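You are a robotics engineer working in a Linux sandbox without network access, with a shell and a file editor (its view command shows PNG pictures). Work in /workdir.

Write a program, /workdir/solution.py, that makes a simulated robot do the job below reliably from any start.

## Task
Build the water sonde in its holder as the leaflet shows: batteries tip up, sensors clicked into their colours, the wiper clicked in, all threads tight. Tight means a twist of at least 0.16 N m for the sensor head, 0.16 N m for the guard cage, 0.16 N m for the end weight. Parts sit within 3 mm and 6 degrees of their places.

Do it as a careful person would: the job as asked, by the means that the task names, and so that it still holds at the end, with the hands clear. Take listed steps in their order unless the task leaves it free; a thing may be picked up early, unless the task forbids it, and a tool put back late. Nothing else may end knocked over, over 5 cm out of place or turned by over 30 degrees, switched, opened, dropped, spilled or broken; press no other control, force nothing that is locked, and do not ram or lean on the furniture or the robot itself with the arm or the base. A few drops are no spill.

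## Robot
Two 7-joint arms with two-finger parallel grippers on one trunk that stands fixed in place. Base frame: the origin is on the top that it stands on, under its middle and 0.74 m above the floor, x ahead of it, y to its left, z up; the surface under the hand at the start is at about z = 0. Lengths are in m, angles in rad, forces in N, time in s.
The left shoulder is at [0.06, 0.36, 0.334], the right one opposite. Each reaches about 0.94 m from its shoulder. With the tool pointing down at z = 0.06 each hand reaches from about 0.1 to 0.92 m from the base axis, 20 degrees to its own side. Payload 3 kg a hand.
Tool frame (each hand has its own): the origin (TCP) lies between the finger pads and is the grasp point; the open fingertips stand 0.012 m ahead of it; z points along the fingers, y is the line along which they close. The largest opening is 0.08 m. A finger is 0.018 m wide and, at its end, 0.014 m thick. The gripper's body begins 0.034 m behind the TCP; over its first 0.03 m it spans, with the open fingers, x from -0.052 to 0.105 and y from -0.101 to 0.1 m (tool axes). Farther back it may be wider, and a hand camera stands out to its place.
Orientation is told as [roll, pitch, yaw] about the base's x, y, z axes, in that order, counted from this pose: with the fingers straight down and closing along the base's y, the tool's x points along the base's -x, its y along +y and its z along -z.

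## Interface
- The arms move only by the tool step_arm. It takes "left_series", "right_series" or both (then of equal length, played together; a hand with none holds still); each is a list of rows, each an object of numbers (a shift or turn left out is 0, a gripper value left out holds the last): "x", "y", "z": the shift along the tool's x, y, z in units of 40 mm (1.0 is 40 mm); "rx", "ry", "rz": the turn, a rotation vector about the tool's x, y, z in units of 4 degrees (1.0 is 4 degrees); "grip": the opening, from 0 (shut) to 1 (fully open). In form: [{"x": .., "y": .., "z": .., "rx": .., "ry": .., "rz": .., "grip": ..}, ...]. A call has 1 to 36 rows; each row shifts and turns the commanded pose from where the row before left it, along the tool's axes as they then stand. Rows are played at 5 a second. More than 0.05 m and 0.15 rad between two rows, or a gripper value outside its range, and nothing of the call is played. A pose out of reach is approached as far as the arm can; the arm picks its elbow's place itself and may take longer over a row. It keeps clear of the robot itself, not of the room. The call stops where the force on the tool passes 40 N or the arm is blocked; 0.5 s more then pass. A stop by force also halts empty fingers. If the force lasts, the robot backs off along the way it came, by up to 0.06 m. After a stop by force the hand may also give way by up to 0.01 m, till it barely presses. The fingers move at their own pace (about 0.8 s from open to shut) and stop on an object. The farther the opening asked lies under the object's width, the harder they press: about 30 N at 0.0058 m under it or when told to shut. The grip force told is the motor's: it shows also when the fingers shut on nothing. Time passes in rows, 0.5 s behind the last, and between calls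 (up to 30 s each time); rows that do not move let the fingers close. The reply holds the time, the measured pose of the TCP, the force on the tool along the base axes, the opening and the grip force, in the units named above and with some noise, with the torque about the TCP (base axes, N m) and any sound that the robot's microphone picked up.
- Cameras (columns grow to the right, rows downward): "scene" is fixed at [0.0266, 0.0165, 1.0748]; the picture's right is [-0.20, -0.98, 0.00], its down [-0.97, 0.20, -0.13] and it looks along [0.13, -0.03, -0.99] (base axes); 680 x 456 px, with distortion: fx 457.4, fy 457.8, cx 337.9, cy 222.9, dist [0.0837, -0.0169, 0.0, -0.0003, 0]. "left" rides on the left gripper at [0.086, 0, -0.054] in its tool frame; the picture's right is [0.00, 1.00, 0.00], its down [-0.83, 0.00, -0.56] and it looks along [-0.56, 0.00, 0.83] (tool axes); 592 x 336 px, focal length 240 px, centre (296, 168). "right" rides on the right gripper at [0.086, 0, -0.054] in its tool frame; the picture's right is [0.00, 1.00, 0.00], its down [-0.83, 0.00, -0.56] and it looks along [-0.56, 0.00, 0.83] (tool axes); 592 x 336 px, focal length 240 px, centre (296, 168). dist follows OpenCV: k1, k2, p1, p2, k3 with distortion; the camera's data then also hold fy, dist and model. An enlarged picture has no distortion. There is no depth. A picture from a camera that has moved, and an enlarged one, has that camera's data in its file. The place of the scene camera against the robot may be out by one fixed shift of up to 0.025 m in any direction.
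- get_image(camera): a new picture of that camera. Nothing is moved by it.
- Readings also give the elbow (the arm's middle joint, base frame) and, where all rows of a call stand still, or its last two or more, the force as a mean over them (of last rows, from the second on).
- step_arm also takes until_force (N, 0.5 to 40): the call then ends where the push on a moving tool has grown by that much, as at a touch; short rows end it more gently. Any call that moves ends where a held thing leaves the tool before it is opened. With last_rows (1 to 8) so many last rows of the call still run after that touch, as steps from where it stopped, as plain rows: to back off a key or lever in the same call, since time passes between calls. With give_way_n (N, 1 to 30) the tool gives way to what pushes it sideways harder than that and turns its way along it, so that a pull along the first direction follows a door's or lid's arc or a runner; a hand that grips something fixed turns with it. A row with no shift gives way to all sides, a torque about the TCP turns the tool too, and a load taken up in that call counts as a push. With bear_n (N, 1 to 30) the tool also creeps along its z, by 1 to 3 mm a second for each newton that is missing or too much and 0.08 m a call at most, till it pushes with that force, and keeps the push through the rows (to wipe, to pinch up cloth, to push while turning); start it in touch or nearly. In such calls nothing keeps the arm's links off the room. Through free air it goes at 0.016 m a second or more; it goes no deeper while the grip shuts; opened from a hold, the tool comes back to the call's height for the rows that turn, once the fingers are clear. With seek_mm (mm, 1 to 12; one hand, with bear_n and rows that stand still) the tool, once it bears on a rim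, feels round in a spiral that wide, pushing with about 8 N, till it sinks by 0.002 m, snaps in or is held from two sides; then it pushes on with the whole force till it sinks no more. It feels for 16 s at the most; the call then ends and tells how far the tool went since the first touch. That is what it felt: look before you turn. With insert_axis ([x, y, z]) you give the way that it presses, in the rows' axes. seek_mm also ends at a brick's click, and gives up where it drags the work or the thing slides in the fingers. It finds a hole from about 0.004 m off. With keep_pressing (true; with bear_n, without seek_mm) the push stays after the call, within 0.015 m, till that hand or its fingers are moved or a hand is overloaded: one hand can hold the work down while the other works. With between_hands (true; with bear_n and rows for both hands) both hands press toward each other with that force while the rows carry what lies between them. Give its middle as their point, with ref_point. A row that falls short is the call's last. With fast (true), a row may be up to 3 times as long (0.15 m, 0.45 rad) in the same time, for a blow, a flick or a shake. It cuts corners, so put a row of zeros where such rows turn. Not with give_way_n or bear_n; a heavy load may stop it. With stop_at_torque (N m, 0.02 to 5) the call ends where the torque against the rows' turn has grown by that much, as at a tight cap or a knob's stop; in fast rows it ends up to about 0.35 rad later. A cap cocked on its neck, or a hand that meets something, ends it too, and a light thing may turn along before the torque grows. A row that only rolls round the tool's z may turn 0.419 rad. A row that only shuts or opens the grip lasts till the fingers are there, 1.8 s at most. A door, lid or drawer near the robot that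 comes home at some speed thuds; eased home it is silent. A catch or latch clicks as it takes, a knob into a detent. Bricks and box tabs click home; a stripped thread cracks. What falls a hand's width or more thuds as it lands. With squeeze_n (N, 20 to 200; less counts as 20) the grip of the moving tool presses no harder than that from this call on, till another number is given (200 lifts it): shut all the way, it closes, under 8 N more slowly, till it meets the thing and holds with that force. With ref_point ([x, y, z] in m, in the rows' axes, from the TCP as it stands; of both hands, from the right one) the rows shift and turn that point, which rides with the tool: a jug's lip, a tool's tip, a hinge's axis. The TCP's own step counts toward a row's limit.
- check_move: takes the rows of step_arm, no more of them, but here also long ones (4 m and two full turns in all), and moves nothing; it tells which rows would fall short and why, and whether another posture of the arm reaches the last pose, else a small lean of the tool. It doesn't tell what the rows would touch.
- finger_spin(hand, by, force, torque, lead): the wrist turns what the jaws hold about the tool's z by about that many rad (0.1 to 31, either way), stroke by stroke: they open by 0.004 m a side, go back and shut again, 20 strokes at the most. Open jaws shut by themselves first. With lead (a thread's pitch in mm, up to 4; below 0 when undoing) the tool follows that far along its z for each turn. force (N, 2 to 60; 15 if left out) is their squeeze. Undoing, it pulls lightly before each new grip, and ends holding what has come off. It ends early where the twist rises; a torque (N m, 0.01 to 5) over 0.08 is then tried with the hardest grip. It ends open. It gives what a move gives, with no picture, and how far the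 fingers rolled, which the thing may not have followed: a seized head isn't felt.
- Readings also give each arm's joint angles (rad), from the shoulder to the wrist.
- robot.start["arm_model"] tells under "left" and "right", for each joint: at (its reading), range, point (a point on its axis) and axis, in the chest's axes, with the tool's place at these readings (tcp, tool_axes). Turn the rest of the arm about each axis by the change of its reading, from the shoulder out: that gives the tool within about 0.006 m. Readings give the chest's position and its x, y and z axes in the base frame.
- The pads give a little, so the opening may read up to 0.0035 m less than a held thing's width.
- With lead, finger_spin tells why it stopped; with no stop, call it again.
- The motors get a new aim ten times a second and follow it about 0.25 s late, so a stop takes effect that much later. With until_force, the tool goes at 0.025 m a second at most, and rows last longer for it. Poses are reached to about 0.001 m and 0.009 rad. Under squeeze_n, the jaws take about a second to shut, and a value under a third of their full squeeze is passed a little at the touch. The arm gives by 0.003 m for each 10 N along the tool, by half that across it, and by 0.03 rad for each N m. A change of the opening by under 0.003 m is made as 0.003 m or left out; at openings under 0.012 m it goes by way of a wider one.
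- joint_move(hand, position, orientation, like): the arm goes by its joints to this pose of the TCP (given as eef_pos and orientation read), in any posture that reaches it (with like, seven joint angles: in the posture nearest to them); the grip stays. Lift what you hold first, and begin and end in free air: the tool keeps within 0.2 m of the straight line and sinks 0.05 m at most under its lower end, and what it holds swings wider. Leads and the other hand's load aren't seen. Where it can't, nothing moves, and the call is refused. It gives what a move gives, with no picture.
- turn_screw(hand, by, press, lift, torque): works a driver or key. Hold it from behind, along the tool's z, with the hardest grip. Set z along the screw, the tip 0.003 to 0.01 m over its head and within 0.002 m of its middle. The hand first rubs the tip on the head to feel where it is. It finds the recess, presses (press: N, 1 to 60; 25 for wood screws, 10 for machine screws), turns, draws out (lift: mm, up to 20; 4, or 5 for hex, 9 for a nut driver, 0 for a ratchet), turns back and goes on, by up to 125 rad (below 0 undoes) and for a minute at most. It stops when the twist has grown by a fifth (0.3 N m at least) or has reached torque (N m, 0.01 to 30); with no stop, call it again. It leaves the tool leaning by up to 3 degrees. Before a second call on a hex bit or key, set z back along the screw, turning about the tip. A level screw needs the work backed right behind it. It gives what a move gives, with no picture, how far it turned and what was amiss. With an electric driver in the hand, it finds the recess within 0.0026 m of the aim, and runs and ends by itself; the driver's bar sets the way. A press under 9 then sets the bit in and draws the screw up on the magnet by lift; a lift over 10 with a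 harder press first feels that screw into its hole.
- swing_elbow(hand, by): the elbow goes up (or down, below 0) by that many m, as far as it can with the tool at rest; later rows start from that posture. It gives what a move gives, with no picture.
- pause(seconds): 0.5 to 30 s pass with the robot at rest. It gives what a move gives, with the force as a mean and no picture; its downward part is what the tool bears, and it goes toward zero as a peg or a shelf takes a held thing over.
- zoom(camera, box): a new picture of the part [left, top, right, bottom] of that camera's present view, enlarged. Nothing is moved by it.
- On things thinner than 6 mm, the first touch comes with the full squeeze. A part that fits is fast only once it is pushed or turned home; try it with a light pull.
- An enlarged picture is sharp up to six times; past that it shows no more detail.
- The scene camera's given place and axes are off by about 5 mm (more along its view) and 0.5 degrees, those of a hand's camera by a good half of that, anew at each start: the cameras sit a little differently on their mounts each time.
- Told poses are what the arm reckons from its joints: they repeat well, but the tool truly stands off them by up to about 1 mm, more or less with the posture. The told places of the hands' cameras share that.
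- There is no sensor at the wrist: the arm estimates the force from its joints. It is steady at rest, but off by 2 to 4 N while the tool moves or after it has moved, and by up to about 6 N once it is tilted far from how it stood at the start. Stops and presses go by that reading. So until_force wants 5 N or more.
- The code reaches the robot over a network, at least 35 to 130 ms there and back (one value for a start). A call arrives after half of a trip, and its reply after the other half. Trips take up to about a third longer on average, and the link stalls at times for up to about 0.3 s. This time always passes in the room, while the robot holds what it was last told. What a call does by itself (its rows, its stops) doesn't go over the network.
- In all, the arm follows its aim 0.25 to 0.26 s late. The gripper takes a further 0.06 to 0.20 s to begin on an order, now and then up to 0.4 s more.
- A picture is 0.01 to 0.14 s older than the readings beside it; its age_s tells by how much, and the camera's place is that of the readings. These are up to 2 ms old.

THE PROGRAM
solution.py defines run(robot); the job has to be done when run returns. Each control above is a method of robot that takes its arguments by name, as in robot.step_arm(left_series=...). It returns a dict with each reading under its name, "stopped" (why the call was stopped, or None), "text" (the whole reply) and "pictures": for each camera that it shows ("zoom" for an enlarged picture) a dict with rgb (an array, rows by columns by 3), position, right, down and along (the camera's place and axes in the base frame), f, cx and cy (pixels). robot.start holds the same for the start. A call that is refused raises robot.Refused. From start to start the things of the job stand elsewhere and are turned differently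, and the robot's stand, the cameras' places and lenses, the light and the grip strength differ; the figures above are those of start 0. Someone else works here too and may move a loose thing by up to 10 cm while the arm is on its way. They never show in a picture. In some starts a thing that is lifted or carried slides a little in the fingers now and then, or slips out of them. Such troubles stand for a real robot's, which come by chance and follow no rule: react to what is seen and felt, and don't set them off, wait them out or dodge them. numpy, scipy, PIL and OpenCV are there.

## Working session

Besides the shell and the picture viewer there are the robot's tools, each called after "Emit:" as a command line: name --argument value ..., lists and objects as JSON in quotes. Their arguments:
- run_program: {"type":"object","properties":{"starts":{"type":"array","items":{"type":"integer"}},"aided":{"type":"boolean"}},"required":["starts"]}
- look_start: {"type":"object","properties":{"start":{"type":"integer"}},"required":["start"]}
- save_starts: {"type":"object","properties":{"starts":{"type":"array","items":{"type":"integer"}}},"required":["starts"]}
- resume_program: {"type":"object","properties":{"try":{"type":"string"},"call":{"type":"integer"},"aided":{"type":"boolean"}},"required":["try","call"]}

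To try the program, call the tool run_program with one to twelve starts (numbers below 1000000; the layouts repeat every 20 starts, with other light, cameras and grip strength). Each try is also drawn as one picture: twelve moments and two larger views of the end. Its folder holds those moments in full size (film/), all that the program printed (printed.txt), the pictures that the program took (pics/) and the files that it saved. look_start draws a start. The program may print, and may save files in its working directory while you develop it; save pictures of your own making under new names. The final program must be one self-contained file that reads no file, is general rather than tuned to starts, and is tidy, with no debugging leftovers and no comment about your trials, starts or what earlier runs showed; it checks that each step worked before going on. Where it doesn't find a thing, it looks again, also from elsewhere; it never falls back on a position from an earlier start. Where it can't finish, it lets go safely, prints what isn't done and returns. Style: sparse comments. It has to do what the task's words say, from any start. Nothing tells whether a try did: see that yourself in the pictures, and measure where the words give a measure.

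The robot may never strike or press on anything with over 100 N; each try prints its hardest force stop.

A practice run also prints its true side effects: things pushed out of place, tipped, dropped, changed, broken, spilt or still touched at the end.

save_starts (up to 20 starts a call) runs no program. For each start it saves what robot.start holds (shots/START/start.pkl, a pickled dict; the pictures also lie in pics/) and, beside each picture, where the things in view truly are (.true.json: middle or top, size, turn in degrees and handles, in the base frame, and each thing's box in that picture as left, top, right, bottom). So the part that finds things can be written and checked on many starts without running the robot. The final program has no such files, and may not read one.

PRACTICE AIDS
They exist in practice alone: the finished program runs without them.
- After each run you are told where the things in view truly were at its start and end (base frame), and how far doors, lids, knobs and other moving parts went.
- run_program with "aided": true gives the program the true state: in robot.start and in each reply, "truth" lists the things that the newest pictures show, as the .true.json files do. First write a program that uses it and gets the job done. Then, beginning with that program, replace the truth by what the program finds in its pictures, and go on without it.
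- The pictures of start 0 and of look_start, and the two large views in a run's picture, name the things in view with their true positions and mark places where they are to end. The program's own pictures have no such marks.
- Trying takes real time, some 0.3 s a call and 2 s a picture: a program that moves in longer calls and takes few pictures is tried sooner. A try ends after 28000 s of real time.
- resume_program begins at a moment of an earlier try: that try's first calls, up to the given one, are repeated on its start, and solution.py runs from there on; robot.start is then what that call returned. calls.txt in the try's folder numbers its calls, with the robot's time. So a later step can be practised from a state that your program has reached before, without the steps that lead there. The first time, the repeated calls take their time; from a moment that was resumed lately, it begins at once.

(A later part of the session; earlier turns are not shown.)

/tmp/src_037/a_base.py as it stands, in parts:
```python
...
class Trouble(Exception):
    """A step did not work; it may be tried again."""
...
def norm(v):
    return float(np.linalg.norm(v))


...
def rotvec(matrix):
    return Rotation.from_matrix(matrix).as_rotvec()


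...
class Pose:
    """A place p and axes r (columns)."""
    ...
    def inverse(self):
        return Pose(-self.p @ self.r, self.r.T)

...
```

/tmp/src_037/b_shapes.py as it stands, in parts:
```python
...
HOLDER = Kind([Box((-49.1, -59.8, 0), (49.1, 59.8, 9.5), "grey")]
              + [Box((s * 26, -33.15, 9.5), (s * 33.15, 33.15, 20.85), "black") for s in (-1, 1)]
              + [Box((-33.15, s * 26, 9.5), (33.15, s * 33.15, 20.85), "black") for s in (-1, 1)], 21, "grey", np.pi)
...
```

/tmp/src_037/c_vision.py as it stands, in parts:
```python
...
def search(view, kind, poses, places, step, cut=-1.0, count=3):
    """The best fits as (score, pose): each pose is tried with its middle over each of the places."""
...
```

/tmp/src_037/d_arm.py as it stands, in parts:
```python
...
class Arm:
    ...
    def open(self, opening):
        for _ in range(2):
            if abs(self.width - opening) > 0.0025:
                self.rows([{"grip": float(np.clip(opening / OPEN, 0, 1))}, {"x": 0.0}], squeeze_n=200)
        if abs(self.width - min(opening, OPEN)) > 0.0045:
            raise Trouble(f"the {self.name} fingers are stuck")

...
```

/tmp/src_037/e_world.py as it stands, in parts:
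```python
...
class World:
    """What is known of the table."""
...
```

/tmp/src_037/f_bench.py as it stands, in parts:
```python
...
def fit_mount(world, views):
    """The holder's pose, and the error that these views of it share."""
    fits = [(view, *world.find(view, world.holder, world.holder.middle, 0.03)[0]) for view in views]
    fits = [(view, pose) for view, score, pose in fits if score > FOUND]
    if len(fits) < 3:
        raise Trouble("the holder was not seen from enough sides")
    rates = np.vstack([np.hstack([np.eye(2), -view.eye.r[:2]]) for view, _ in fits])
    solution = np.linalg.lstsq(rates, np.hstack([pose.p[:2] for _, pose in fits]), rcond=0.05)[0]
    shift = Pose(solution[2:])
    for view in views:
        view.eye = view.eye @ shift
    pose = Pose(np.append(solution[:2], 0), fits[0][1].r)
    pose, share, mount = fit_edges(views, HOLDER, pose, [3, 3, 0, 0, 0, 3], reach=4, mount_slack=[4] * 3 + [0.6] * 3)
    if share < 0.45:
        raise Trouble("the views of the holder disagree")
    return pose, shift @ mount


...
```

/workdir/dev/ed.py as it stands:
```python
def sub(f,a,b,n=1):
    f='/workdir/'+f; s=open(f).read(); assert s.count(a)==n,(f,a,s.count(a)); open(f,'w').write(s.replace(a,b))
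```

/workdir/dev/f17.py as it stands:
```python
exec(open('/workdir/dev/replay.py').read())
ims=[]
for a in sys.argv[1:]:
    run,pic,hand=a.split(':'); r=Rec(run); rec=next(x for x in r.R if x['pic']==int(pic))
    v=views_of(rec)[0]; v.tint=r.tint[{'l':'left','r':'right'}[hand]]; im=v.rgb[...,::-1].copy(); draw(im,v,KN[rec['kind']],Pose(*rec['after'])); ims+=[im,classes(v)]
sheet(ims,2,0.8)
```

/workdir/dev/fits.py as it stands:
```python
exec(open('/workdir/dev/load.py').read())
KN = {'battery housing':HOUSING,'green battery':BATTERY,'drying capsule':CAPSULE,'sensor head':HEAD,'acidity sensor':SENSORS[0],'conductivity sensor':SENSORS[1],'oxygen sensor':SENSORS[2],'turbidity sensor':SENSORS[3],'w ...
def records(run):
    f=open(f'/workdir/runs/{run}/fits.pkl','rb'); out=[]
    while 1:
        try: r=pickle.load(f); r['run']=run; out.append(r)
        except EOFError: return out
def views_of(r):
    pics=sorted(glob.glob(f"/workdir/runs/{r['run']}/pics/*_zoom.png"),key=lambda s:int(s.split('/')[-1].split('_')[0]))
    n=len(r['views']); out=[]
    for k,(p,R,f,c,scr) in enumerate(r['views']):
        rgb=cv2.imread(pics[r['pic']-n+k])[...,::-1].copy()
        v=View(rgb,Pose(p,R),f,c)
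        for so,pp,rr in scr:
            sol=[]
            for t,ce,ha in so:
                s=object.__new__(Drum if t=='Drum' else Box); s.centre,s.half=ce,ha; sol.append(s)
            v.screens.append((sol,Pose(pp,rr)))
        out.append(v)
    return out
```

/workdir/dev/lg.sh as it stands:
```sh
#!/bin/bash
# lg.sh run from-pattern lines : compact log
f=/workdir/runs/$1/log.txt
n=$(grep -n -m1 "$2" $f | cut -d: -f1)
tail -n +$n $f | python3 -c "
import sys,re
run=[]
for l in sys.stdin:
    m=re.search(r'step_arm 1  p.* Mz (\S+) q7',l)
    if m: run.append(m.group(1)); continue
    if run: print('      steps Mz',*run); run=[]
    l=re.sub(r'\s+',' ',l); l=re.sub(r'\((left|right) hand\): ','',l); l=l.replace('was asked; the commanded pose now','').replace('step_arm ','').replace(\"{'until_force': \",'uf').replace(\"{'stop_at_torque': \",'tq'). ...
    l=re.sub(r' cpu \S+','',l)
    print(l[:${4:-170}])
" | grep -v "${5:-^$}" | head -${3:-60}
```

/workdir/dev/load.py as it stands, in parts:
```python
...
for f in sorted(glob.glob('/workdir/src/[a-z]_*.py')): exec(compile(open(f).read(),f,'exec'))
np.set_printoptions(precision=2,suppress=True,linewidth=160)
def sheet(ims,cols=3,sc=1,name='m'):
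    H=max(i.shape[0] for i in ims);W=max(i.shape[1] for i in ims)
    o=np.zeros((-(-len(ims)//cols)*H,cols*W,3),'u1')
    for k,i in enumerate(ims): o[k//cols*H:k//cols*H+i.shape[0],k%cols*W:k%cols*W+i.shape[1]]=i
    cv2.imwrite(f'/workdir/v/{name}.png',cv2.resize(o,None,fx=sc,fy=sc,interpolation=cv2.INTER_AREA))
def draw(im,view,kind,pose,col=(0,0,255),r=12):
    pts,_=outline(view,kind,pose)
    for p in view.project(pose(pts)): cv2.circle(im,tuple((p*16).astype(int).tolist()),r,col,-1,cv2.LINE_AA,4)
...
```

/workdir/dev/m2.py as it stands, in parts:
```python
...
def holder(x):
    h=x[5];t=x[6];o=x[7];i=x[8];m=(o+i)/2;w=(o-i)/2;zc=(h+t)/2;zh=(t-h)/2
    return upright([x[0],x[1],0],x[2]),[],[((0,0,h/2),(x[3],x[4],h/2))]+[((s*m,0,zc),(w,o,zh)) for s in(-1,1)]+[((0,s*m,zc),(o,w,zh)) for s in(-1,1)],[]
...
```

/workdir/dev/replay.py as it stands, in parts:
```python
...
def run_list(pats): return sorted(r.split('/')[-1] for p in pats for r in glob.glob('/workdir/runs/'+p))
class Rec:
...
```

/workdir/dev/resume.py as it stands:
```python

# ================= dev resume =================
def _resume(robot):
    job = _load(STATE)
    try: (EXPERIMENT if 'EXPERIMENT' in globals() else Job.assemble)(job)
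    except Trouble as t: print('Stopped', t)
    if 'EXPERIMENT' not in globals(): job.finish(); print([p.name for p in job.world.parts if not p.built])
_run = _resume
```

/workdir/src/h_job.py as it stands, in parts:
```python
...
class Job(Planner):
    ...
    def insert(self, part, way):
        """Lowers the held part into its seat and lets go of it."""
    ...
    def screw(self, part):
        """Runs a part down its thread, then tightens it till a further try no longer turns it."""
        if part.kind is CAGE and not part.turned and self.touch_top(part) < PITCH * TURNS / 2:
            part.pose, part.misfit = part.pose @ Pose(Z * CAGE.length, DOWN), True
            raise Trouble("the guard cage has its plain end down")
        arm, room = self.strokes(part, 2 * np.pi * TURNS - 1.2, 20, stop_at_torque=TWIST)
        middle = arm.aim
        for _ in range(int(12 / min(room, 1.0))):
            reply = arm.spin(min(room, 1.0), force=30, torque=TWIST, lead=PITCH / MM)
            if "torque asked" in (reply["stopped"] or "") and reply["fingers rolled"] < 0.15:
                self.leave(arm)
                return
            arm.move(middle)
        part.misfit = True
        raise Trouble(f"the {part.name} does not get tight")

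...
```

```bash
cd /workdir; cp -r src /tmp/src_037; dev/lg.sh 037_start205 "build end weight" 75 175; echo; head -12 runs/037_start212/log.txt | cut -c1-150; grep -h "fit .* holder" runs/037*/log.txt | awk '$2!~/^[0-9]{3}/{print $6}' | sort | head -12 | tr '\n' ' '
```

```text
[544 1009s] build end weight 
[544 1009s] plan_pick end weight left end [254.3 -75.9 21.5] yaw -60 cost 0.70 q [ 1.2 0.2 -0. 2.5 -0. 0.5 0.1](0.0, (0, 0, 0), 0.02) 
[554 1029s] best end weight 1.00 [252.4 -75.3 0. ] up 1 
[554 1029s] fit 73 end weight 0.95 moved [-1.9 0.5 0. ] err [ 0.4 -0.3 0. ] tilt 0.0/0 yaw 0/128 
[562 1043s] held 74 end weight 0.76 0.77 2 hold [-0.3 0.1 21.5] d [-0.3 0.1 -0. ] deg [-0. -0.3 -0. ] err [ 0.6 -0.7 0.3] tilt 0.3/0 yaw -44/144 
[562 1043s] fit 74 guard cage 0.82 moved [-1. -1.4 0. ] err [-0.4 -0.3 1.2] tilt 0.0/0 yaw 76/169 
[565 1046s] held 75 end weight 0.8 0.81 2 hold [-0.2 0. 21.2] d [-0.2 0. -0.3] deg [ 0.1 -0.1 -0. ] err [ 0.1 -1. 0.7] tilt 0.5/0 yaw -44/144 
[565 1046s] fit 75 guard cage 0.84 moved [ 0.2 -0.1 0. ] err [-0.2 -0.4 1.2] tilt 0.0/0 yaw 76/169 
[570 1052s] l 6 uf8} p [379.8 149.5 235.3] F [ 1.5 1.1 -2.8] Mz 0.15 q7 -0.192 w 0.057 g 33.0 row 6 TOUCH  l 
[572 1054s] screw end weight 
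[572 1054s] plan_strokes end weight left end [379.9 149.6 230.8] yaw 74 cost 0.57 q [ 0.6 -0.4 -0. 2.7 0. 0.9 1.9] sweep 5.3 
[582 1072s] l 18 tq0.4} p [379.8 149.2 229.3] F [ 0.9 1.6 -1.5] Mz 0.07 q7 -3.065 w 0.0578 g 19.9 
[588 1086s] l 18 tq0.4} p [379.9 149.8 229.2] F [ 1.5 0.6 -1.8] Mz -0.01 q7 -3.419 w 0.0568 g 19.6 
[595 1100s] l 18 tq0.4} p [380.2 149.4 229. ] F [1.2 1. 0.1] Mz 0.15 q7 -3.461 w 0.0578 g 19.1 
[601 1111s] l 8 tq0.4} p [379.7 149.8 230.3] F [0.4 3. 2.3] Mz 0.1 q7 -0.562 w 0.0568 g 19.2 
      steps Mz 0.12
[607 1130s] l finger_spin 0 p [380.2 149.8 230.6] F [ 1.1 1.3 -1.6] Mz 0.21 q7 -0.979 w 0.0728 g 0.0 the twist at the wrist rose to the torque asked for 0.785 
[609 1144s] l finger_spin 0 p [379.8 148.3 230.5] F [-0.9 -0.1 -2.2] Mz 0.12 q7 -1.052 w 0.0723 g 0.0 the twist at the wrist rose to the torque asked for 0.192 
[611 1157s] l finger_spin 0 p [379.8 149.9 231. ] F [1.5 0.9 0.4] Mz 0.12 q7 -1.031 w 0.072 g 0.1 the twist at the wrist rose to the torque asked for 0.192 
[613 1170s] l finger_spin 0 p [380. 148.6 230.9] F [0.6 1.7 0.7] Mz 0.07 q7 -1.07 w 0.0722 g 0.2 the twist at the wrist rose to the torque asked for 0.192 
[615 1183s] l finger_spin 0 p [380. 149.2 230.8] F [-0.5 0.4 -1.4] Mz -0.06 q7 -1.052 w 0.0722 g 0.1 the twist at the wrist rose to the torque asked for 0.192 
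[617 1196s] l finger_spin 0 p [379.5 148.4 231. ] F [ 0.1 1.2 -0.9] Mz 0.08 q7 -1.082 w 0.0722 g 0.0 the twist at the wrist rose to the torque asked for 0.192 
[619 1210s] l finger_spin 0 p [380.1 149.9 230.9] F [ 0.6 0.7 -0.6] Mz 0.06 q7 -1.068 w 0.072 g 0.0 the twist at the wrist rose to the torque asked for 0.192 
[621 1223s] l finger_spin 0 p [379.8 148.5 230.8] F [ 0.8 2.7 -0.3] Mz 0.11 q7 -1.072 w 0.0722 g 0.1 the twist at the wrist rose to the torque asked for 0.175 
[623 1237s] l finger_spin 0 p [380. 149. 230.9] F [-1.1 -0.9 -1. ] Mz 0.08 q7 -1.079 w 0.0722 g 0.1 the twist at the wrist rose to the torque asked for 0.192 
[625 1250s] l finger_spin 0 p [379.6 148.6 231. ] F [ 0. 1.1 -1.1] Mz 0.25 q7 -1.082 w 0.0722 g 0.0 the twist at the wrist rose to the torque asked for 0.192 
[627 1264s] l finger_spin 0 p [379.9 149.2 231. ] F [0.5 1.1 0.3] Mz 0.16 q7 -1.094 w 0.0722 g 0.0 the twist at the wrist rose to the torque asked for 0.192 
[629 1278s] l finger_spin 0 p [379.8 149.6 230.9] F [ 2.3 0.5 -0.2] Mz 0.14 q7 -1.094 w 0.0722 g 0.0 the twist at the wrist rose to the torque asked for 0.192 
[630 1279s] !! TROUBLE in screw : the end weight does not get tight 
[631 1280s] unscrew end weight 
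[631 1280s] plan_strokes end weight left end [379.9 149.6 230.8] yaw 129 cost 0.58 q [ 0.6 -0.4 -0. 2.7 0. 0.9 -3.4] sweep 5.3 
[640 1301s] l 17 p [379.4 149.6 232.9] F [ 1.3 0.4 -0.4] Mz 0.12 q7 -3.047 w 0.0725 g 0.1 
[648 1316s] l 18 p [378.8 149.4 231.9] F [ 0.6 1.7 -0.5] Mz 0.13 q7 -2.995 w 0.0725 g 0.0 
[656 1331s] l 18 p [379.5 149.7 231.9] F [ 0.3 1.9 -2.1] Mz 0.09 q7 -2.995 w 0.0726 g 0.0 
[664 1343s] l 8 p [380.6 149.1 232.6] F [-0.4 -1.6 -2. ] Mz 0.18 q7 -0.569 w 0.0726 g 0.0 
[672 1354s] l 19 uf8} p [379.7 149.5 245.8] F [-1.3 1.2 0.3] Mz 0.14 q7 -0.194 w 0.0397 g 0.0 row 12 TOUCH  
[673 1356s] touch_top end weight high 6.0 
[673 1356s] plan_pick end weight left end [379.8 149.6 235.3] yaw -44 cost 0.53 q [ 0.6 -0.5 0. 2.6 0. 1.1 -0.2](0.0, (0, 0, 0), 0.02) 
[683 1372s] held 76 end weight 0.79 0.8 2 hold [-1.2 -0. 20.8] d [-1.2 -0. -0.7] deg [ 0. -0.1 -0. ] err [ 0.7 -0.6 1. ] tilt 0.3/0 yaw -44/-107 
[683 1372s] fit 76 guard cage 0.80 moved [0.1 0. 0. ] err [-0.1 -0.4 1.2] tilt 0.0/0 yaw 76/179 
[686 1375s] held 77 end weight 0.82 0.82 0 hold [-0.8 -0. 21.2] d [-0.8 -0. -0.3] deg [0.1 0.1 0. ] err [0.6 0.1 0.1] tilt 0.2/0 yaw -44/-107 
[686 1375s] fit 77 guard cage 0.82 moved [0. 0.1 0. ] err [-0.1 -0.3 1.2] tilt 0.0/0 yaw 76/179 
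[691 1380s] l 6 uf8} p [379.5 150. 235.3] F [-0.3 2.1 -1.1] Mz 0.18 q7 -0.202 w 0.0573 g 32.6 row 5 TOUCH  l 
[693 1383s] screw end weight 
[693 1383s] plan_strokes end weight left end [379.9 149.7 230.8] yaw 74 cost 0.57 q [ 0.6 -0.4 -0. 2.7 0. 0.9 1.9] sweep 5.3 
[701 1399s] l 18 tq0.4} p [379.7 149.8 229.1] F [ 0.3 0.8 -0.6] Mz 0.07 q7 -3.063 w 0.0578 g 19.7 
[708 1413s] l 18 tq0.4} p [379.7 149.8 229.1] F [ 0.1 1.5 -0.2] Mz -0.1 q7 -3.424 w 0.0568 g 20.2 
[714 1427s] l 18 tq0.4} p [379.9 149.8 228.3] F [ 1.3 1.7 -0.4] Mz 0.0 q7 -3.466 w 0.0578 g 20.0 
[720 1438s] l 8 tq0.4} p [380.1 149.9 229.9] F [0.1 1. 1.3] Mz 0.12 q7 -0.583 w 0.0568 g 19.7 
      steps Mz 0.09
[726 1450s] l finger_spin 0 p [379.7 149.8 230.8] F [-0.3 0. -1. ] Mz 0.11 q7 -1.813 w 0.0723 g 0.1 0.995 
[728 1465s] l finger_spin 0 p [380.3 149.2 230.8] F [-0.3 0.4 -0.1] Mz 0.08 q7 -0.962 w 0.0712 g 0.1 the twist at the wrist rose to the torque asked for 0.035 
[733 1475s] l 19 uf8} p [380. 149.2 239.8] F [0.1 1.1 0.6] Mz 0.14 q7 -0.972 w 0.0402 g 0.1 row 18 TOUCH  
[734 1476s] touch_top end weight high 0.0 
[734 1476s] finish 
[737 1483s] END 

[2 3s] survey 
[14 10s]   best leaflet 0.79 [578.  44.   0.] up 1 cpu 0.2
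[14 10s]   best holder 0.93 [386.1  60.4   0. ] up 1 cpu 1.7
[17 18s] calibrate left
[36 42s]   fit 14 holder 0.43 moved [ 0.2 -0.8  0. ] 
[36 42s] !! TROUBLE in calibrate : the views of the holder disagree
[36 42s] survey 
[89 109s]   best leaflet 0.96 [574.  32.   0.] up 1 cpu 0.6
[89 109s]   best holder 0.94 [377.7  43.    0. ] up 1 cpu 4.6
[91 119s] calibrate left
[111 146s]   fit 44 holder 0.59 moved [-0.6  0.   0. ] 
[114 157s] calibrate right
0.43 0.54 0.57 0.57 0.58 0.58 0.58 0.59 0.59 0.60 0.60 0.60 
```

```bash
cd /workdir && dev/lg.sh 037_start220 "build guard cage" 24 200; grep -h "passed\|40 N" runs/037*/log.txt | cut -c1-220
```

```text
[498 889s] build guard cage 
[498 889s] plan_pick guard cage right end [ 485. -423.7 37.1] yaw 143 cost 0.53 q [-0.1 0. -0. 2.6 0. 0.5 -2.6](0.0, (0, 0, 0), 0.02) 
[503 896s] best guard cage 1.00 [ 492.5 -430.2 29. ] up 0 
[503 896s] fit 78 guard cage 0.77 moved [-0.1 0. -0. ] err [-0.4 -0.1 0. ] tilt 90.0/90 yaw -128/52 
[505 901s] r 19 uf8} p [ 485.2 -424.8 68.1] F [ 0.8 -1.1 2.3] Mz 0.01 q7 -2.646 w 0.078 g 0.0 row 15 TOUCH  
[505 901s] !! TROUBLE in fetch : something is in the way to the guard cage 
[506 903s] plan_pick guard cage right end [ 484.6 -424.1 37. ] yaw 142 cost 0.71 q [ 0.5 0.1 -0.7 2.6 0.1 0.5 -2.7](0.0, (0, 0, 0), 0.02) 
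[509 906s] measure 79 guard cage NONE 0.23 
[509 906s] !! TROUBLE in fetch : the guard cage is not where it was 
[509 906s] find_on_thread guard cage 
[509 906s] search guard cage 
[512 908s] best guard cage 0.86 [ 397.4 -501.7 29. ] up 0 
[512 908s] plan_pick guard cage right end [ 466.5 -446.5 37. ] yaw 39 cost 0.88 q [-0.2 0. 0. 2.7 0. 0.4 -0.9](0.0, (0, 0, 0), 0.02) 
[515 914s] best guard cage 1.00 [ 397. -500.9 29. ] up 0 
[515 914s] fit 81 guard cage 0.78 moved [-0.1 0.5 0. ] err [-1.3 -0.4 0. ] tilt 90.0/90 yaw 128/128 
[519 923s] hand_over right guard cage 
[519 923s] plan_handover right guard cage left end [ 280. -198.5 219.3] yaw -73 cost 0.59 q [ 1.1 0. 0.1 2.4 0.6 0.3 -0.6] giver [-0.2 0.2 0.2 2.6 0.6 1.5 0.6] 
[529 940s] held 83 guard cage 0.68 0.68 0 hold [-9.5 -0.5 7.7] d [ 0.5 -0.5 -0.3] deg [-0. -0.2 -0.1] err [-0. -0.4 1.7] tilt 28.7/151 yaw -41/103 
[541 960s] held 84 guard cage 0.71 0.71 0 hold [-0.3 0. 93.7] d [-0.3 0. -0.3] deg [-0. -0.2 -0. ] err [-0.1 -1.3 1.6] tilt 0.3/180 yaw -134/42 
[541 960s] fit 84 sensor head 0.46 moved [-0. -1. 0.] err [ 0.4 -1.4 0.4] tilt 0.0/0 yaw -164/-164 
[544 965s] held 85 guard cage 0.66 0.66 0 hold [-0.5 -0.1 93.8] d [-0.5 -0.1 -0.2] deg [ 0.1 -0.2 -0. ] err [-0.6 -0.3 1. ] tilt 0.3/180 yaw -134/42 
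[544 965s] fit 85 sensor head 0.76 moved [-0.8 0.1 0. ] err [-0.4 -1.3 0.4] tilt 0.0/0 yaw -164/-164 
[546 969s] l 8 uf8} p [280.6 -0.4 211.3] F [ 0.8 -0.5 3. ] Mz 0.05 q7 -1.333 w 0.057 g 42.0 row 8 TOUCH  l 
[548 973s] screw guard cage 
[144 275s]     l step_arm 15 {'until_force': 8} p [280.8 -51.1  94.4] F [ 0.7 -0.2  1.9] Mz -0.13 q7 0.806 w 0.04 g 0.0 row 13 (left hand): the force on the tool passed its limit a  
[134 245s]     r step_arm 15 {'until_force': 8} p [280.5  -0.4  94.9] F [-1.8  0.9  0. ] Mz -0.06 q7 -1.857 w 0.0399 g 0.2 row 12 (right hand): the force on the tool passed its limit   
```

```bash
cd /workdir && cat > dev/s2.py <<'E'
import glob,re,collections,sys
C=collections.Counter(); last=[]
for f in sorted(g for p in sys.argv[1:] for g in glob.glob(f'/workdir/runs/{p}/log.txt')):
    seq=None
    for l in open(f):
        if m:=re.search(r'\] screw (.*)',l): seq=[]; name=m.group(1).split()[1]
        elif seq is not None and 'finger_spin' in l: seq.append((('T' if 'torque asked' in l else '' if not re.search('[a-z]{4} +[\d.]+$',l.strip()) else '?'),float(l.split()[-1])))
        elif seq is not None and ('touch_top' in l or 'TROUBLE' in l) and seq:
            C[name,' '.join(t+('s' if r<0.15 else 'm' if r<0.3 else 'L') for t,r in seq)]+=1; last+=[r for t,r in seq[-1:]]; seq=None
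for k,v in sorted(C.items()): print(k,v)
print(collections.Counter(round(x,2) for x in last))
E
python3 dev/s2.py '03[3-7]*'; python3 dev/f17.py 037_start212:14:l; python3 - <<'E'
exec(open('/workdir/dev/replay.py').read())
R=[r for r in records('037_start212') if r['kind']=='holder'][:2]; ims=[]
for r in R[:1]:
    for v in views_of(r):
        im=v.rgb[...,::-1].copy(); draw(im,v,HOLDER,Pose(*r['after']),r=20); ims.append(im)
sheet(ims,3,0.7)
E
```

```text
('cage', 'L TL Ts') 3
('cage', 'L Tm Ts') 3
('cage', 'L Ts') 31
('cage', 'TL Tm Ts') 2
('cage', 'TL Ts') 6
('head', 'L Tm Ts') 3
('head', 'L Ts') 9
('head', 'TL Tm Ts') 1
('head', 'TL Ts') 39
('weight', 'L L L L TL Ts') 1
('weight', 'L Tm Ts') 5
('weight', 'L Ts') 36
('weight', 'TL Tm Tm Tm Tm Tm Tm Tm Tm Tm Tm Tm') 1
('weight', 'TL Ts') 1
Counter({0.04: 103, 0.02: 20, 0.14: 16, 0.12: 1, 0.19: 1})/workdir/dev/s2.py:7: SyntaxWarning: invalid escape sequence '\d'
  elif seq is not None and 'finger_spin' in l: seq.append((('T' if 'torque asked' in l else '' if not re.search('[a-z]{4} +[\d.]+$',l.strip()) else '?'),float(l.split()[-1])))
```

View /workdir/v/m.png

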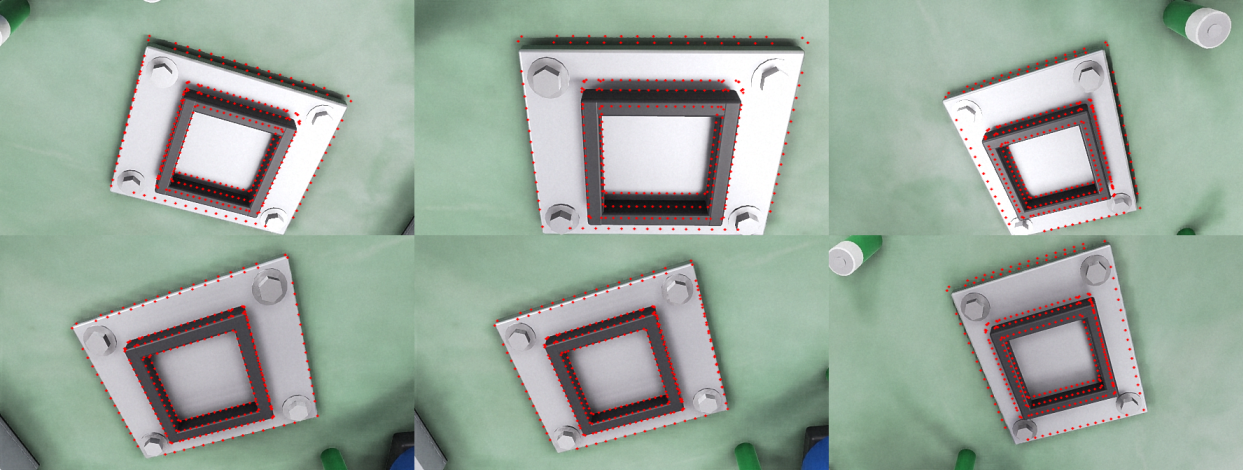

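```bash
cd /workdir && python3 - <<'E'
import sys; sys.path.insert(0,'dev')
from ed import sub
f='src/h_job.py'
sub(f,'''        middle = arm.aim
''','''        middle, stops = arm.aim, 0
''')
sub(f,'''            if "torque asked" in (reply["stopped"] or "") and reply["fingers rolled"] < 0.15:
''','''            stops = stops + 1 if "torque asked" in (reply["stopped"] or "") else 0
            if stops > 2 or stops and reply["fingers rolled"] < 0.15:
''')
sub(f,'"""Runs a part down its thread, then tightens it till a further try no longer turns it."""','"""Runs a part down its thread, then tightens it till it withstands the full twist."""')
E
cat > dev/b4.py <<'E'
# calibration benchmark
exec(open('/workdir/dev/replay.py').read())
_fe=fit_edges
def fit_edges(*a,**k):
    x=_fe(*a,**k); SH.append(round(x[1],2)); return x
for run in run_list(sys.argv[1:]):
    r=Rec(run); cal=[x for x in r.R if x['kind']=='holder' and len(x['views'])>2]
    hands=[re.search('calibrate (\\w+)',l).group(1) for l in r.log if '] calibrate' in l]; out=run[:3]+run[9:]
    for h,rec in zip(hands,cal):
        n=len(rec['views']); vs=[r.view(i,h,False) for i in range(rec['pic']-n,rec['pic'])]
        for v,o in zip(vs,views_of(rec)): v.tint=r.tint[h]; v.screens=o.screens
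        old=vs[-1].eye.inverse()@Pose(*rec['views'][-1][:2])
        w=World(); w.holder.pose=Pose(*rec['before']); SH=[]; t=time.process_time()
        try: pose,m=fit_mount(w,vs)
        except Trouble as e: out+=f' | {SH} {e}'; continue
        d=old.inverse()@m
        out+=f' | {SH} m {m.p*1e3} d {norm(d.p)*1e3:.1f} {np.degrees(norm(rotvec(d.r))):.2f}'
    print(out,f'{time.process_time()-t:.0f}s',flush=True)
E
python3 - <<'E'
import sys; sys.path.insert(0,'/workdir/dev')
from ed import sub
sub('src/f_bench.py','''    shift = Pose(solution[2:])
    for view in views:
        view.eye = view.eye @ shift
    pose = Pose(np.append(solution[:2], 0), fits[0][1].r)
    pose, share, mount = fit_edges(views, HOLDER, pose, [3, 3, 0, 0, 0, 3], reach=4, mount_slack=[4] * 3 + [0.6] * 3)
    if share < 0.45:
        raise Trouble("the views of the holder disagree")
    return pose, shift @ mount
''','''    guess, eyes, results = Pose(np.append(solution[:2], 0), fits[0][1].r), [view.eye for view in views], []
    for deeper in (0, 0.006, -0.006):
        shift = Pose(solution[2:] - deeper * Z @ eyes[0].r)
        for view, eye in zip(views, eyes):
            view.eye = eye @ shift
        pose, share, mount = fit_edges(views, HOLDER, guess, [3, 3, 0, 0, 0, 3], reach=4, mount_slack=[4] * 3 + [0.6] * 3)
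        results.append((share, pose, shift @ mount))
    share, pose, mount = max(results, key=lambda result: result[0])
    if share < 0.5:
        raise Trouble("the views of the holder disagree")
    return pose, mount
''')
E
sed -i 's/precision=2/precision=1/' dev/load.py; (python3 dev/b4.py '034*' '035*' > /tmp/b1a.txt 2>&1 &  python3 dev/b4.py '036*' '037*' > /tmp/b1b.txt 2>&1; wait); cat /tmp/b1a.txt /tmp/b1b.txt | tr -s ' ' | cut -c1-200
```

```text
034102 | [0.63, 0.63, 0.44] m [-1. -2.3 0.2] d 0.0 0.09 | [0.64, 0.64, 0.44] m [ 1.9 -1.4 0.1] d 0.0 0.14 1s
034105 | [0.59, 0.59, 0.42] m [-3.8 -2.2 -2.7] d 0.0 0.12 | [0.62, 0.62, 0.44] m [ 0.7 -3.2 -9.3] d 0.0 0.00 1s
034106 | [0.62, 0.62, 0.44] m [-0.1 1.2 -2.7] d 0.1 0.02 | [0.6, 0.61, 0.51] m [ 3.5 0.4 -7.6] d 0.1 0.08 1s
034111 | [0.58, 0.58, 0.23] m [-0.3 -1.1 -3.8] d 0.5 0.44 | [0.62, 0.62, 0.62] m [-1. -1.7 0.9] d 0.0 0.06 1s
034112 | [0.6, 0.6, 0.45] m [0.3 0.2 0.8] d 0.0 0.04 | [0.61, 0.61, 0.61] m [ 2.8 1.5 -0.7] d 0.0 0.09 1s
034113 | [0.64, 0.65, 0.46] m [-2.8 1.1 -3.5] d 0.2 0.20 | [0.62, 0.62, 0.6] m [ 3.9 -0.2 -2.5] d 0.1 0.21 1s
034114 | [0.61, 0.61, 0.43] m [-1.1 0.3 -3.6] d 0.1 0.19 | [0.59, 0.58, 0.58] m [ 0.6 -1.4 -2. ] d 0.6 0.21 1s
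034115 | [0.64, 0.64, 0.64] m [-1.8 1.5 -2.8] d 0.1 0.04 | [0.63, 0.63, 0.64] m [2.4 1.9 4.3] d 0.1 0.09 1s
034116 | [0.58, 0.58, 0.58] m [ 0.7 -1.4 1.6] d 0.2 0.27 | [0.6, 0.6, 0.43] m [-0.4 -1.5 -4.8] d 0.3 0.10 1s
034117 | [0.6, 0.6, 0.46] m [-0.3 -0.7 -6.2] d 0.0 0.00 | [0.62, 0.62, 0.61] m [-1.6 -0.1 -2.4] d 0.0 0.01 1s
034118 | [0.58, 0.58, 0.48] m [ 2.9 -1.6 -1.3] d 0.1 0.27 | [0.58, 0.58, 0.58] m [ 1.7 0.2 -3.7] d 0.0 0.12 1s
034119 | [0.62, 0.62, 0.62] m [-0.4 -0.8 5.5] d 0.2 0.04 | [0.61, 0.6, 0.43] m [0.1 1.3 1. ] d 0.7 0.14 1s
035105 | [0.57, 0.57, 0.52] m [-3.7 -2.2 -2.2] d 0.2 0.13 | [0.6, 0.6, 0.44] m [ 0.8 -2.5 -9.7] d 0.0 0.04 1s
035111 | [0.6, 0.59, 0.29] m [ 0.1 -0.5 -3.6] d 0.0 0.38 | [0.61, 0.61, 0.61] m [-0.7 -1.7 0.9] d 0.1 0.03 1s
035113 | [0.63, 0.63, 0.63] m [-2.8 0.4 -3.6] d 1.3 0.23 | [0.64, 0.64, 0.64] m [ 3.1 -0.4 -2.3] d 0.1 0.03 1s
035116 | [0.59, 0.59, 0.36] m [ 1. -1.1 1.6] d 0.1 0.02 | [0.61, 0.61, 0.43] m [-1.3 -1.1 -5.2] d 0.4 0.16 1s
035117 | [0.6, 0.6, 0.6] m [ 0.8 -0.8 -5.8] d 0.1 0.03 | [0.63, 0.63, 0.63] m [-1. -0.5 -2.4] d 0.1 0.02 1s
035121 | [0.61, 0.61, 0.61] m [ 0.8 0.7 -7. ] d 0.0 0.02 | [0.64, 0.64, 0.64] m [ 0.8 0.5 -1.7] d 0.2 0.09 1s
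035122 | [0.61, 0.61, 0.45] m [-1.5 -0.3 -3.1] d 0.0 0.13 | [0.64, 0.64, 0.44] m [ 0.8 -1.7 -1.7] d 0.1 0.05 1s
035129 | [0.59, 0.6, 0.59] m [-0.1 -0.5 -4.6] d 0.1 0.03 | [0.63, 0.63, 0.63] m [-0.1 -1.4 1.8] d 0.1 0.11 1s
036111 | [0.59, 0.59, 0.42] m [ 0.2 -1.2 -3.6] d 0.0 0.12 | [0.63, 0.63, 0.63] m [-1.2 -1.4 0.6] d 0.0 0.03 1s
036201 | [0.57, 0.57, 0.42] m [-0.2 -3.4 -1.9] d 1.0 0.16 | [0.58, 0.58, 0.58] m [ 1.5 -0.3 -5.7] d 0.6 0.12 1s
036202 | [0.61, 0.61, 0.61] m [ 0.1 -0.7 0.9] d 0.1 0.15 | [0.62, 0.61, 0.43] m [ 0.4 -1. -5.2] d 0.3 0.22 1s
036203 | [0.62, 0.62, 0.62] m [ 0.8 -3.1 0.9] d 0.1 0.05 | [0.63, 0.63, 0.63] m [ 2.7 -1.8 -4.9] d 0.0 0.02 1s
036204 | [0.63, 0.63, 0.63] m [-3.5 -0.1 -1.7] d 0.0 0.05 | [0.62, 0.62, 0.63] m [ 1.2 -0.8 5.2] d 0.1 0.06 1s
036206 | [0.64, 0.63, 0.64] m [ 0.3 -4.2 1.3] d 0.1 0.10 | [0.64, 0.65, 0.65] m [ 0.2 1.1 -0. ] d 0.7 0.30 1s
036207 | [0.58, 0.58, 0.35] m [-1.7 -1.8 -0.4] d 0.0 0.13 | [0.63, 0.63, 0.63] m [ 0.1 -0.5 -1.9] d 0.1 0.07 1s
036208 | [0.63, 0.64, 0.43] m [ 0.9 -1.2 1.5] d 0.0 0.01 | [0.62, 0.62, 0.62] m [ 0.2 -0.5 -3.8] d 0.1 0.02 1s
036210 | [0.6, 0.6, 0.44] m [ 2.2 -5.2 -9.4] d 0.0 0.01 | [0.63, 0.63, 0.63] m [ 0.5 -2.4 -4. ] d 0.1 0.02 1s
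036213 | [0.66, 0.66, 0.66] m [-2.8 -4.6 -5.2] d 0.0 0.02 | [0.64, 0.63, 0.64] m [ 2.2 1. -1.3] d 0.1 0.20 1s
036215 | [0.64, 0.64, 0.64] m [-2.3 -1.1 -0.9] d 0.7 0.24 | [0.58, 0.58, 0.58] m [ 2.8 1.1 -4. ] d 0.0 0.16 1s
036219 | [0.59, 0.59, 0.59] m [ 0.6 -0.9 2.7] d 0.0 0.26 | [0.62, 0.62, 0.62] m [1. 0.7 4.3] d 0.2 0.08 1s
037111 | [0.58, 0.58, 0.42] m [ 0.7 -1.2 -3.6] d 0.0 0.04 | [0.63, 0.63, 0.63] m [-1. -1.7 0.2] d 0.1 0.06 1s
037201 | [0.54, 0.54, 0.34] m [ 0.1 -2.7 -2.9] d 0.0 0.07 | [0.57, 0.57, 0.4] m [ 0.6 -0.5 -6.2] d 0.1 0.03 1s
037205 | [0.6, 0.6, 0.43] m [-1.3 -1.7 -3.9] d 0.1 0.20 | [0.61, 0.61, 0.6] m [ 0.3 -0. -4.1] d 0.0 0.03 1s
037209 | [0.59, 0.59, 0.41] m [-0.5 0.6 1.2] d 0.1 0.19 | [0.63, 0.63, 0.63] m [0.5 2.8 2.9] d 0.2 0.09 1s
037212 | [0.6, 0.6, 0.45] m [-1.8 -3.3 -3.2] d 2.7 0.33 | [0.59, 0.6, 0.59] m [-1.4 -2.7 -3.9] d 0.0 0.20 | [0.61, 0.61, 0.61] m [ 0.9 1.9 -3.6] d 0.0 0.01 1s
037213 | [0.68, 0.68, 0.68] m [-2.7 -4.4 -5.3] d 0.1 0.01 | [0.63, 0.64, 0.64] m [ 2.3 0.8 -1.3] d 0.2 0.06 1s
037214 | [0.59, 0.59, 0.45] m [-2.5 2.8 -6.2] d 0.1 0.01 | [0.62, 0.62, 0.45] m [ 0.8 -1.6 3.1] d 0.1 0.01 1s
037216 | [0.58, 0.58, 0.41] m [-0.1 -0.5 -1.1] d 0.0 0.15 | [0.61, 0.61, 0.61] m [ 1.6 -2. -2.1] d 0.0 0.13 1s
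037217 | [0.58, 0.58, 0.39] m [-1.5 1.4 -3.9] d 0.0 0.01 | [0.63, 0.63, 0.63] m [ 1.2 1.4 -1.1] d 0.1 0.06 1s
037218 | [0.57, 0.57, 0.57] m [ 1.5 -0.4 0.1] d 0.1 0.05 | [0.6, 0.6, 0.43] m [0.8 1.4 3.3] d 0.0 0.00 1s
037220 | [0.64, 0.64, 0.51] m [-1.3 -3. 3.7] d 0.2 0.27 | [0.63, 0.63, 0.63] m [-0. -3.1 0.8] d 0.1 0.07 1s
037231 | [0.61, 0.62, 0.61] m [-3.5 -0.2 1. ] d 0.1 0.03 | [0.6, 0.6, 0.6] m [-0.2 0.7 -8.4] d 0.1 0.11 1s
```

```bash
cd /workdir && ls && wc -l src/*.py && cat dev/build.py && cat dev/x_drop.py && diff -r /tmp/src_037 src
```

```text
data
dev
pics
runs
shots
solution.py
src
start0
v
worlds
    96 src/a_base.py
   151 src/b_shapes.py
   304 src/c_vision.py
   419 src/d_arm.py
   241 src/e_world.py
   139 src/f_bench.py
   277 src/g_plan.py
   423 src/h_job.py
  2050 total
import glob,sys
s=''.join(open(f).read() for f in sorted(glob.glob('/workdir/src/[a-z]_*.py')))
for extra in sys.argv[1:]:
    if ':' in extra:
        run,n=extra.split(':'); s+=f"\nSTATE = {sorted(glob.glob(f'/workdir/runs/{run}/state_{int(n):04d}_*'))[0]!r}\n"+open('/workdir/dev/resume.py').read()
    else: s+=open(f'/workdir/dev/{extra}.py').read()
open('/workdir/solution.py','w').write(s); compile(s,'s','exec'); print(len(s.splitlines()),'lines')

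# ================= dev: injected drops =================
_D = dict(plan=None)
def _drop_plan(job):
    if _D['plan'] is None:
        rng = np.random.default_rng(int(job.link.robot.start['pictures']['left']['rgb'].astype(int).sum()))
        names = ['battery housing', 'drying capsule', 'battery', 'sensor head', 'red sensor', 'white sensor', 'wiper', 'guard cage', 'end weight']
        _D['plan'] = {n: (rng.choice(WHEN), rng.uniform(0.02, 0.09)) for n in rng.choice(names, COUNT, replace=False)}
        _log('DROP PLAN', _D['plan']); print('drops', {str(k): str(v[0]) for k, v in _D['plan'].items()})
    return _D['plan']
def _drop(arm, when):
    p = _drop_plan(_S['job']).get(arm.part.name) if arm.part else None
    if p and p[0] == when:
        del _D['plan'][arm.part.name]
        if when == 'lift': arm.move(arm.aim.moved(Z * p[1]), 0.012)
        _log('DROP', arm.part.name, when, arm.pose.p * 1e3)
        arm.link.call('step_arm', **{arm.name + '_series': [{'grip': min(1, (arm.width + 0.006) / OPEN)}, {'x': 0.0}, {'x': 0.0}]})
        arm.close()
_leave = Job.leave
def _l(arm):
    if arm.way is not None and arm.way.hold is not None and arm.way.seat is None: _drop(arm, 'lift')
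    _leave(arm)
Job.leave = staticmethod(_l)
_swing = Arm.swing_to
def _sw(self, q, halvings=4):
    if self.part and _drop_plan(_S['job']).get(self.part.name, [0])[0] == 'carry':
        _swing(self, self.q + (q - self.q) * _D['plan'][self.part.name][1] * 8, halvings); _drop(self, 'carry')
    _swing(self, q, halvings)
Arm.swing_to = _sw
_gauge = Job.gauge
def _g(self, arm, part, hold): _drop(arm, 'over'); _gauge(self, arm, part, hold)
Job.gauge = _g
WHEN, COUNT = ['lift', 'lift', 'lift', 'carry', 'carry', 'over'], 3
diff -r /tmp/src_037/f_bench.py src/f_bench.py
26,31c26,34
<     shift = Pose(solution[2:])
<     for view in views:
<         view.eye = view.eye @ shift
<     pose = Pose(np.append(solution[:2], 0), fits[0][1].r)
<     pose, share, mount = fit_edges(views, HOLDER, pose, [3, 3, 0, 0, 0, 3], reach=4, mount_slack=[4] * 3 + [0.6] * 3)
<     if share < 0.45:
---
>     guess, eyes, results = Pose(np.append(solution[:2], 0), fits[0][1].r), [view.eye for view in views], []
>     for deeper in (0, 0.006, -0.006):
>         shift = Pose(solution[2:] - deeper * Z @ eyes[0].r)
>         for view, eye in zip(views, eyes):
>             view.eye = eye @ shift
>         pose, share, mount = fit_edges(views, HOLDER, guess, [3, 3, 0, 0, 0, 3], reach=4, mount_slack=[4] * 3 + [0.6] * 3)
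>         results.append((share, pose, shift @ mount))
>     share, pose, mount = max(results, key=lambda result: result[0])
>     if share < 0.5:
33c36
<     return pose, shift @ mount
---
>     return pose, mount
diff -r /tmp/src_037/h_job.py src/h_job.py
294c294
<         """Runs a part down its thread, then tightens it till a further try no longer turns it."""
---
>         """Runs a part down its thread, then tightens it till it withstands the full twist."""
299c299
<         middle = arm.aim
---
>         middle, stops = arm.aim, 0
302c302,303
<             if "torque asked" in (reply["stopped"] or "") and reply["fingers rolled"] < 0.15:
---
>             stops = stops + 1 if "torque asked" in (reply["stopped"] or "") else 0
>             if stops > 2 or stops and reply["fingers rolled"] < 0.15:
```

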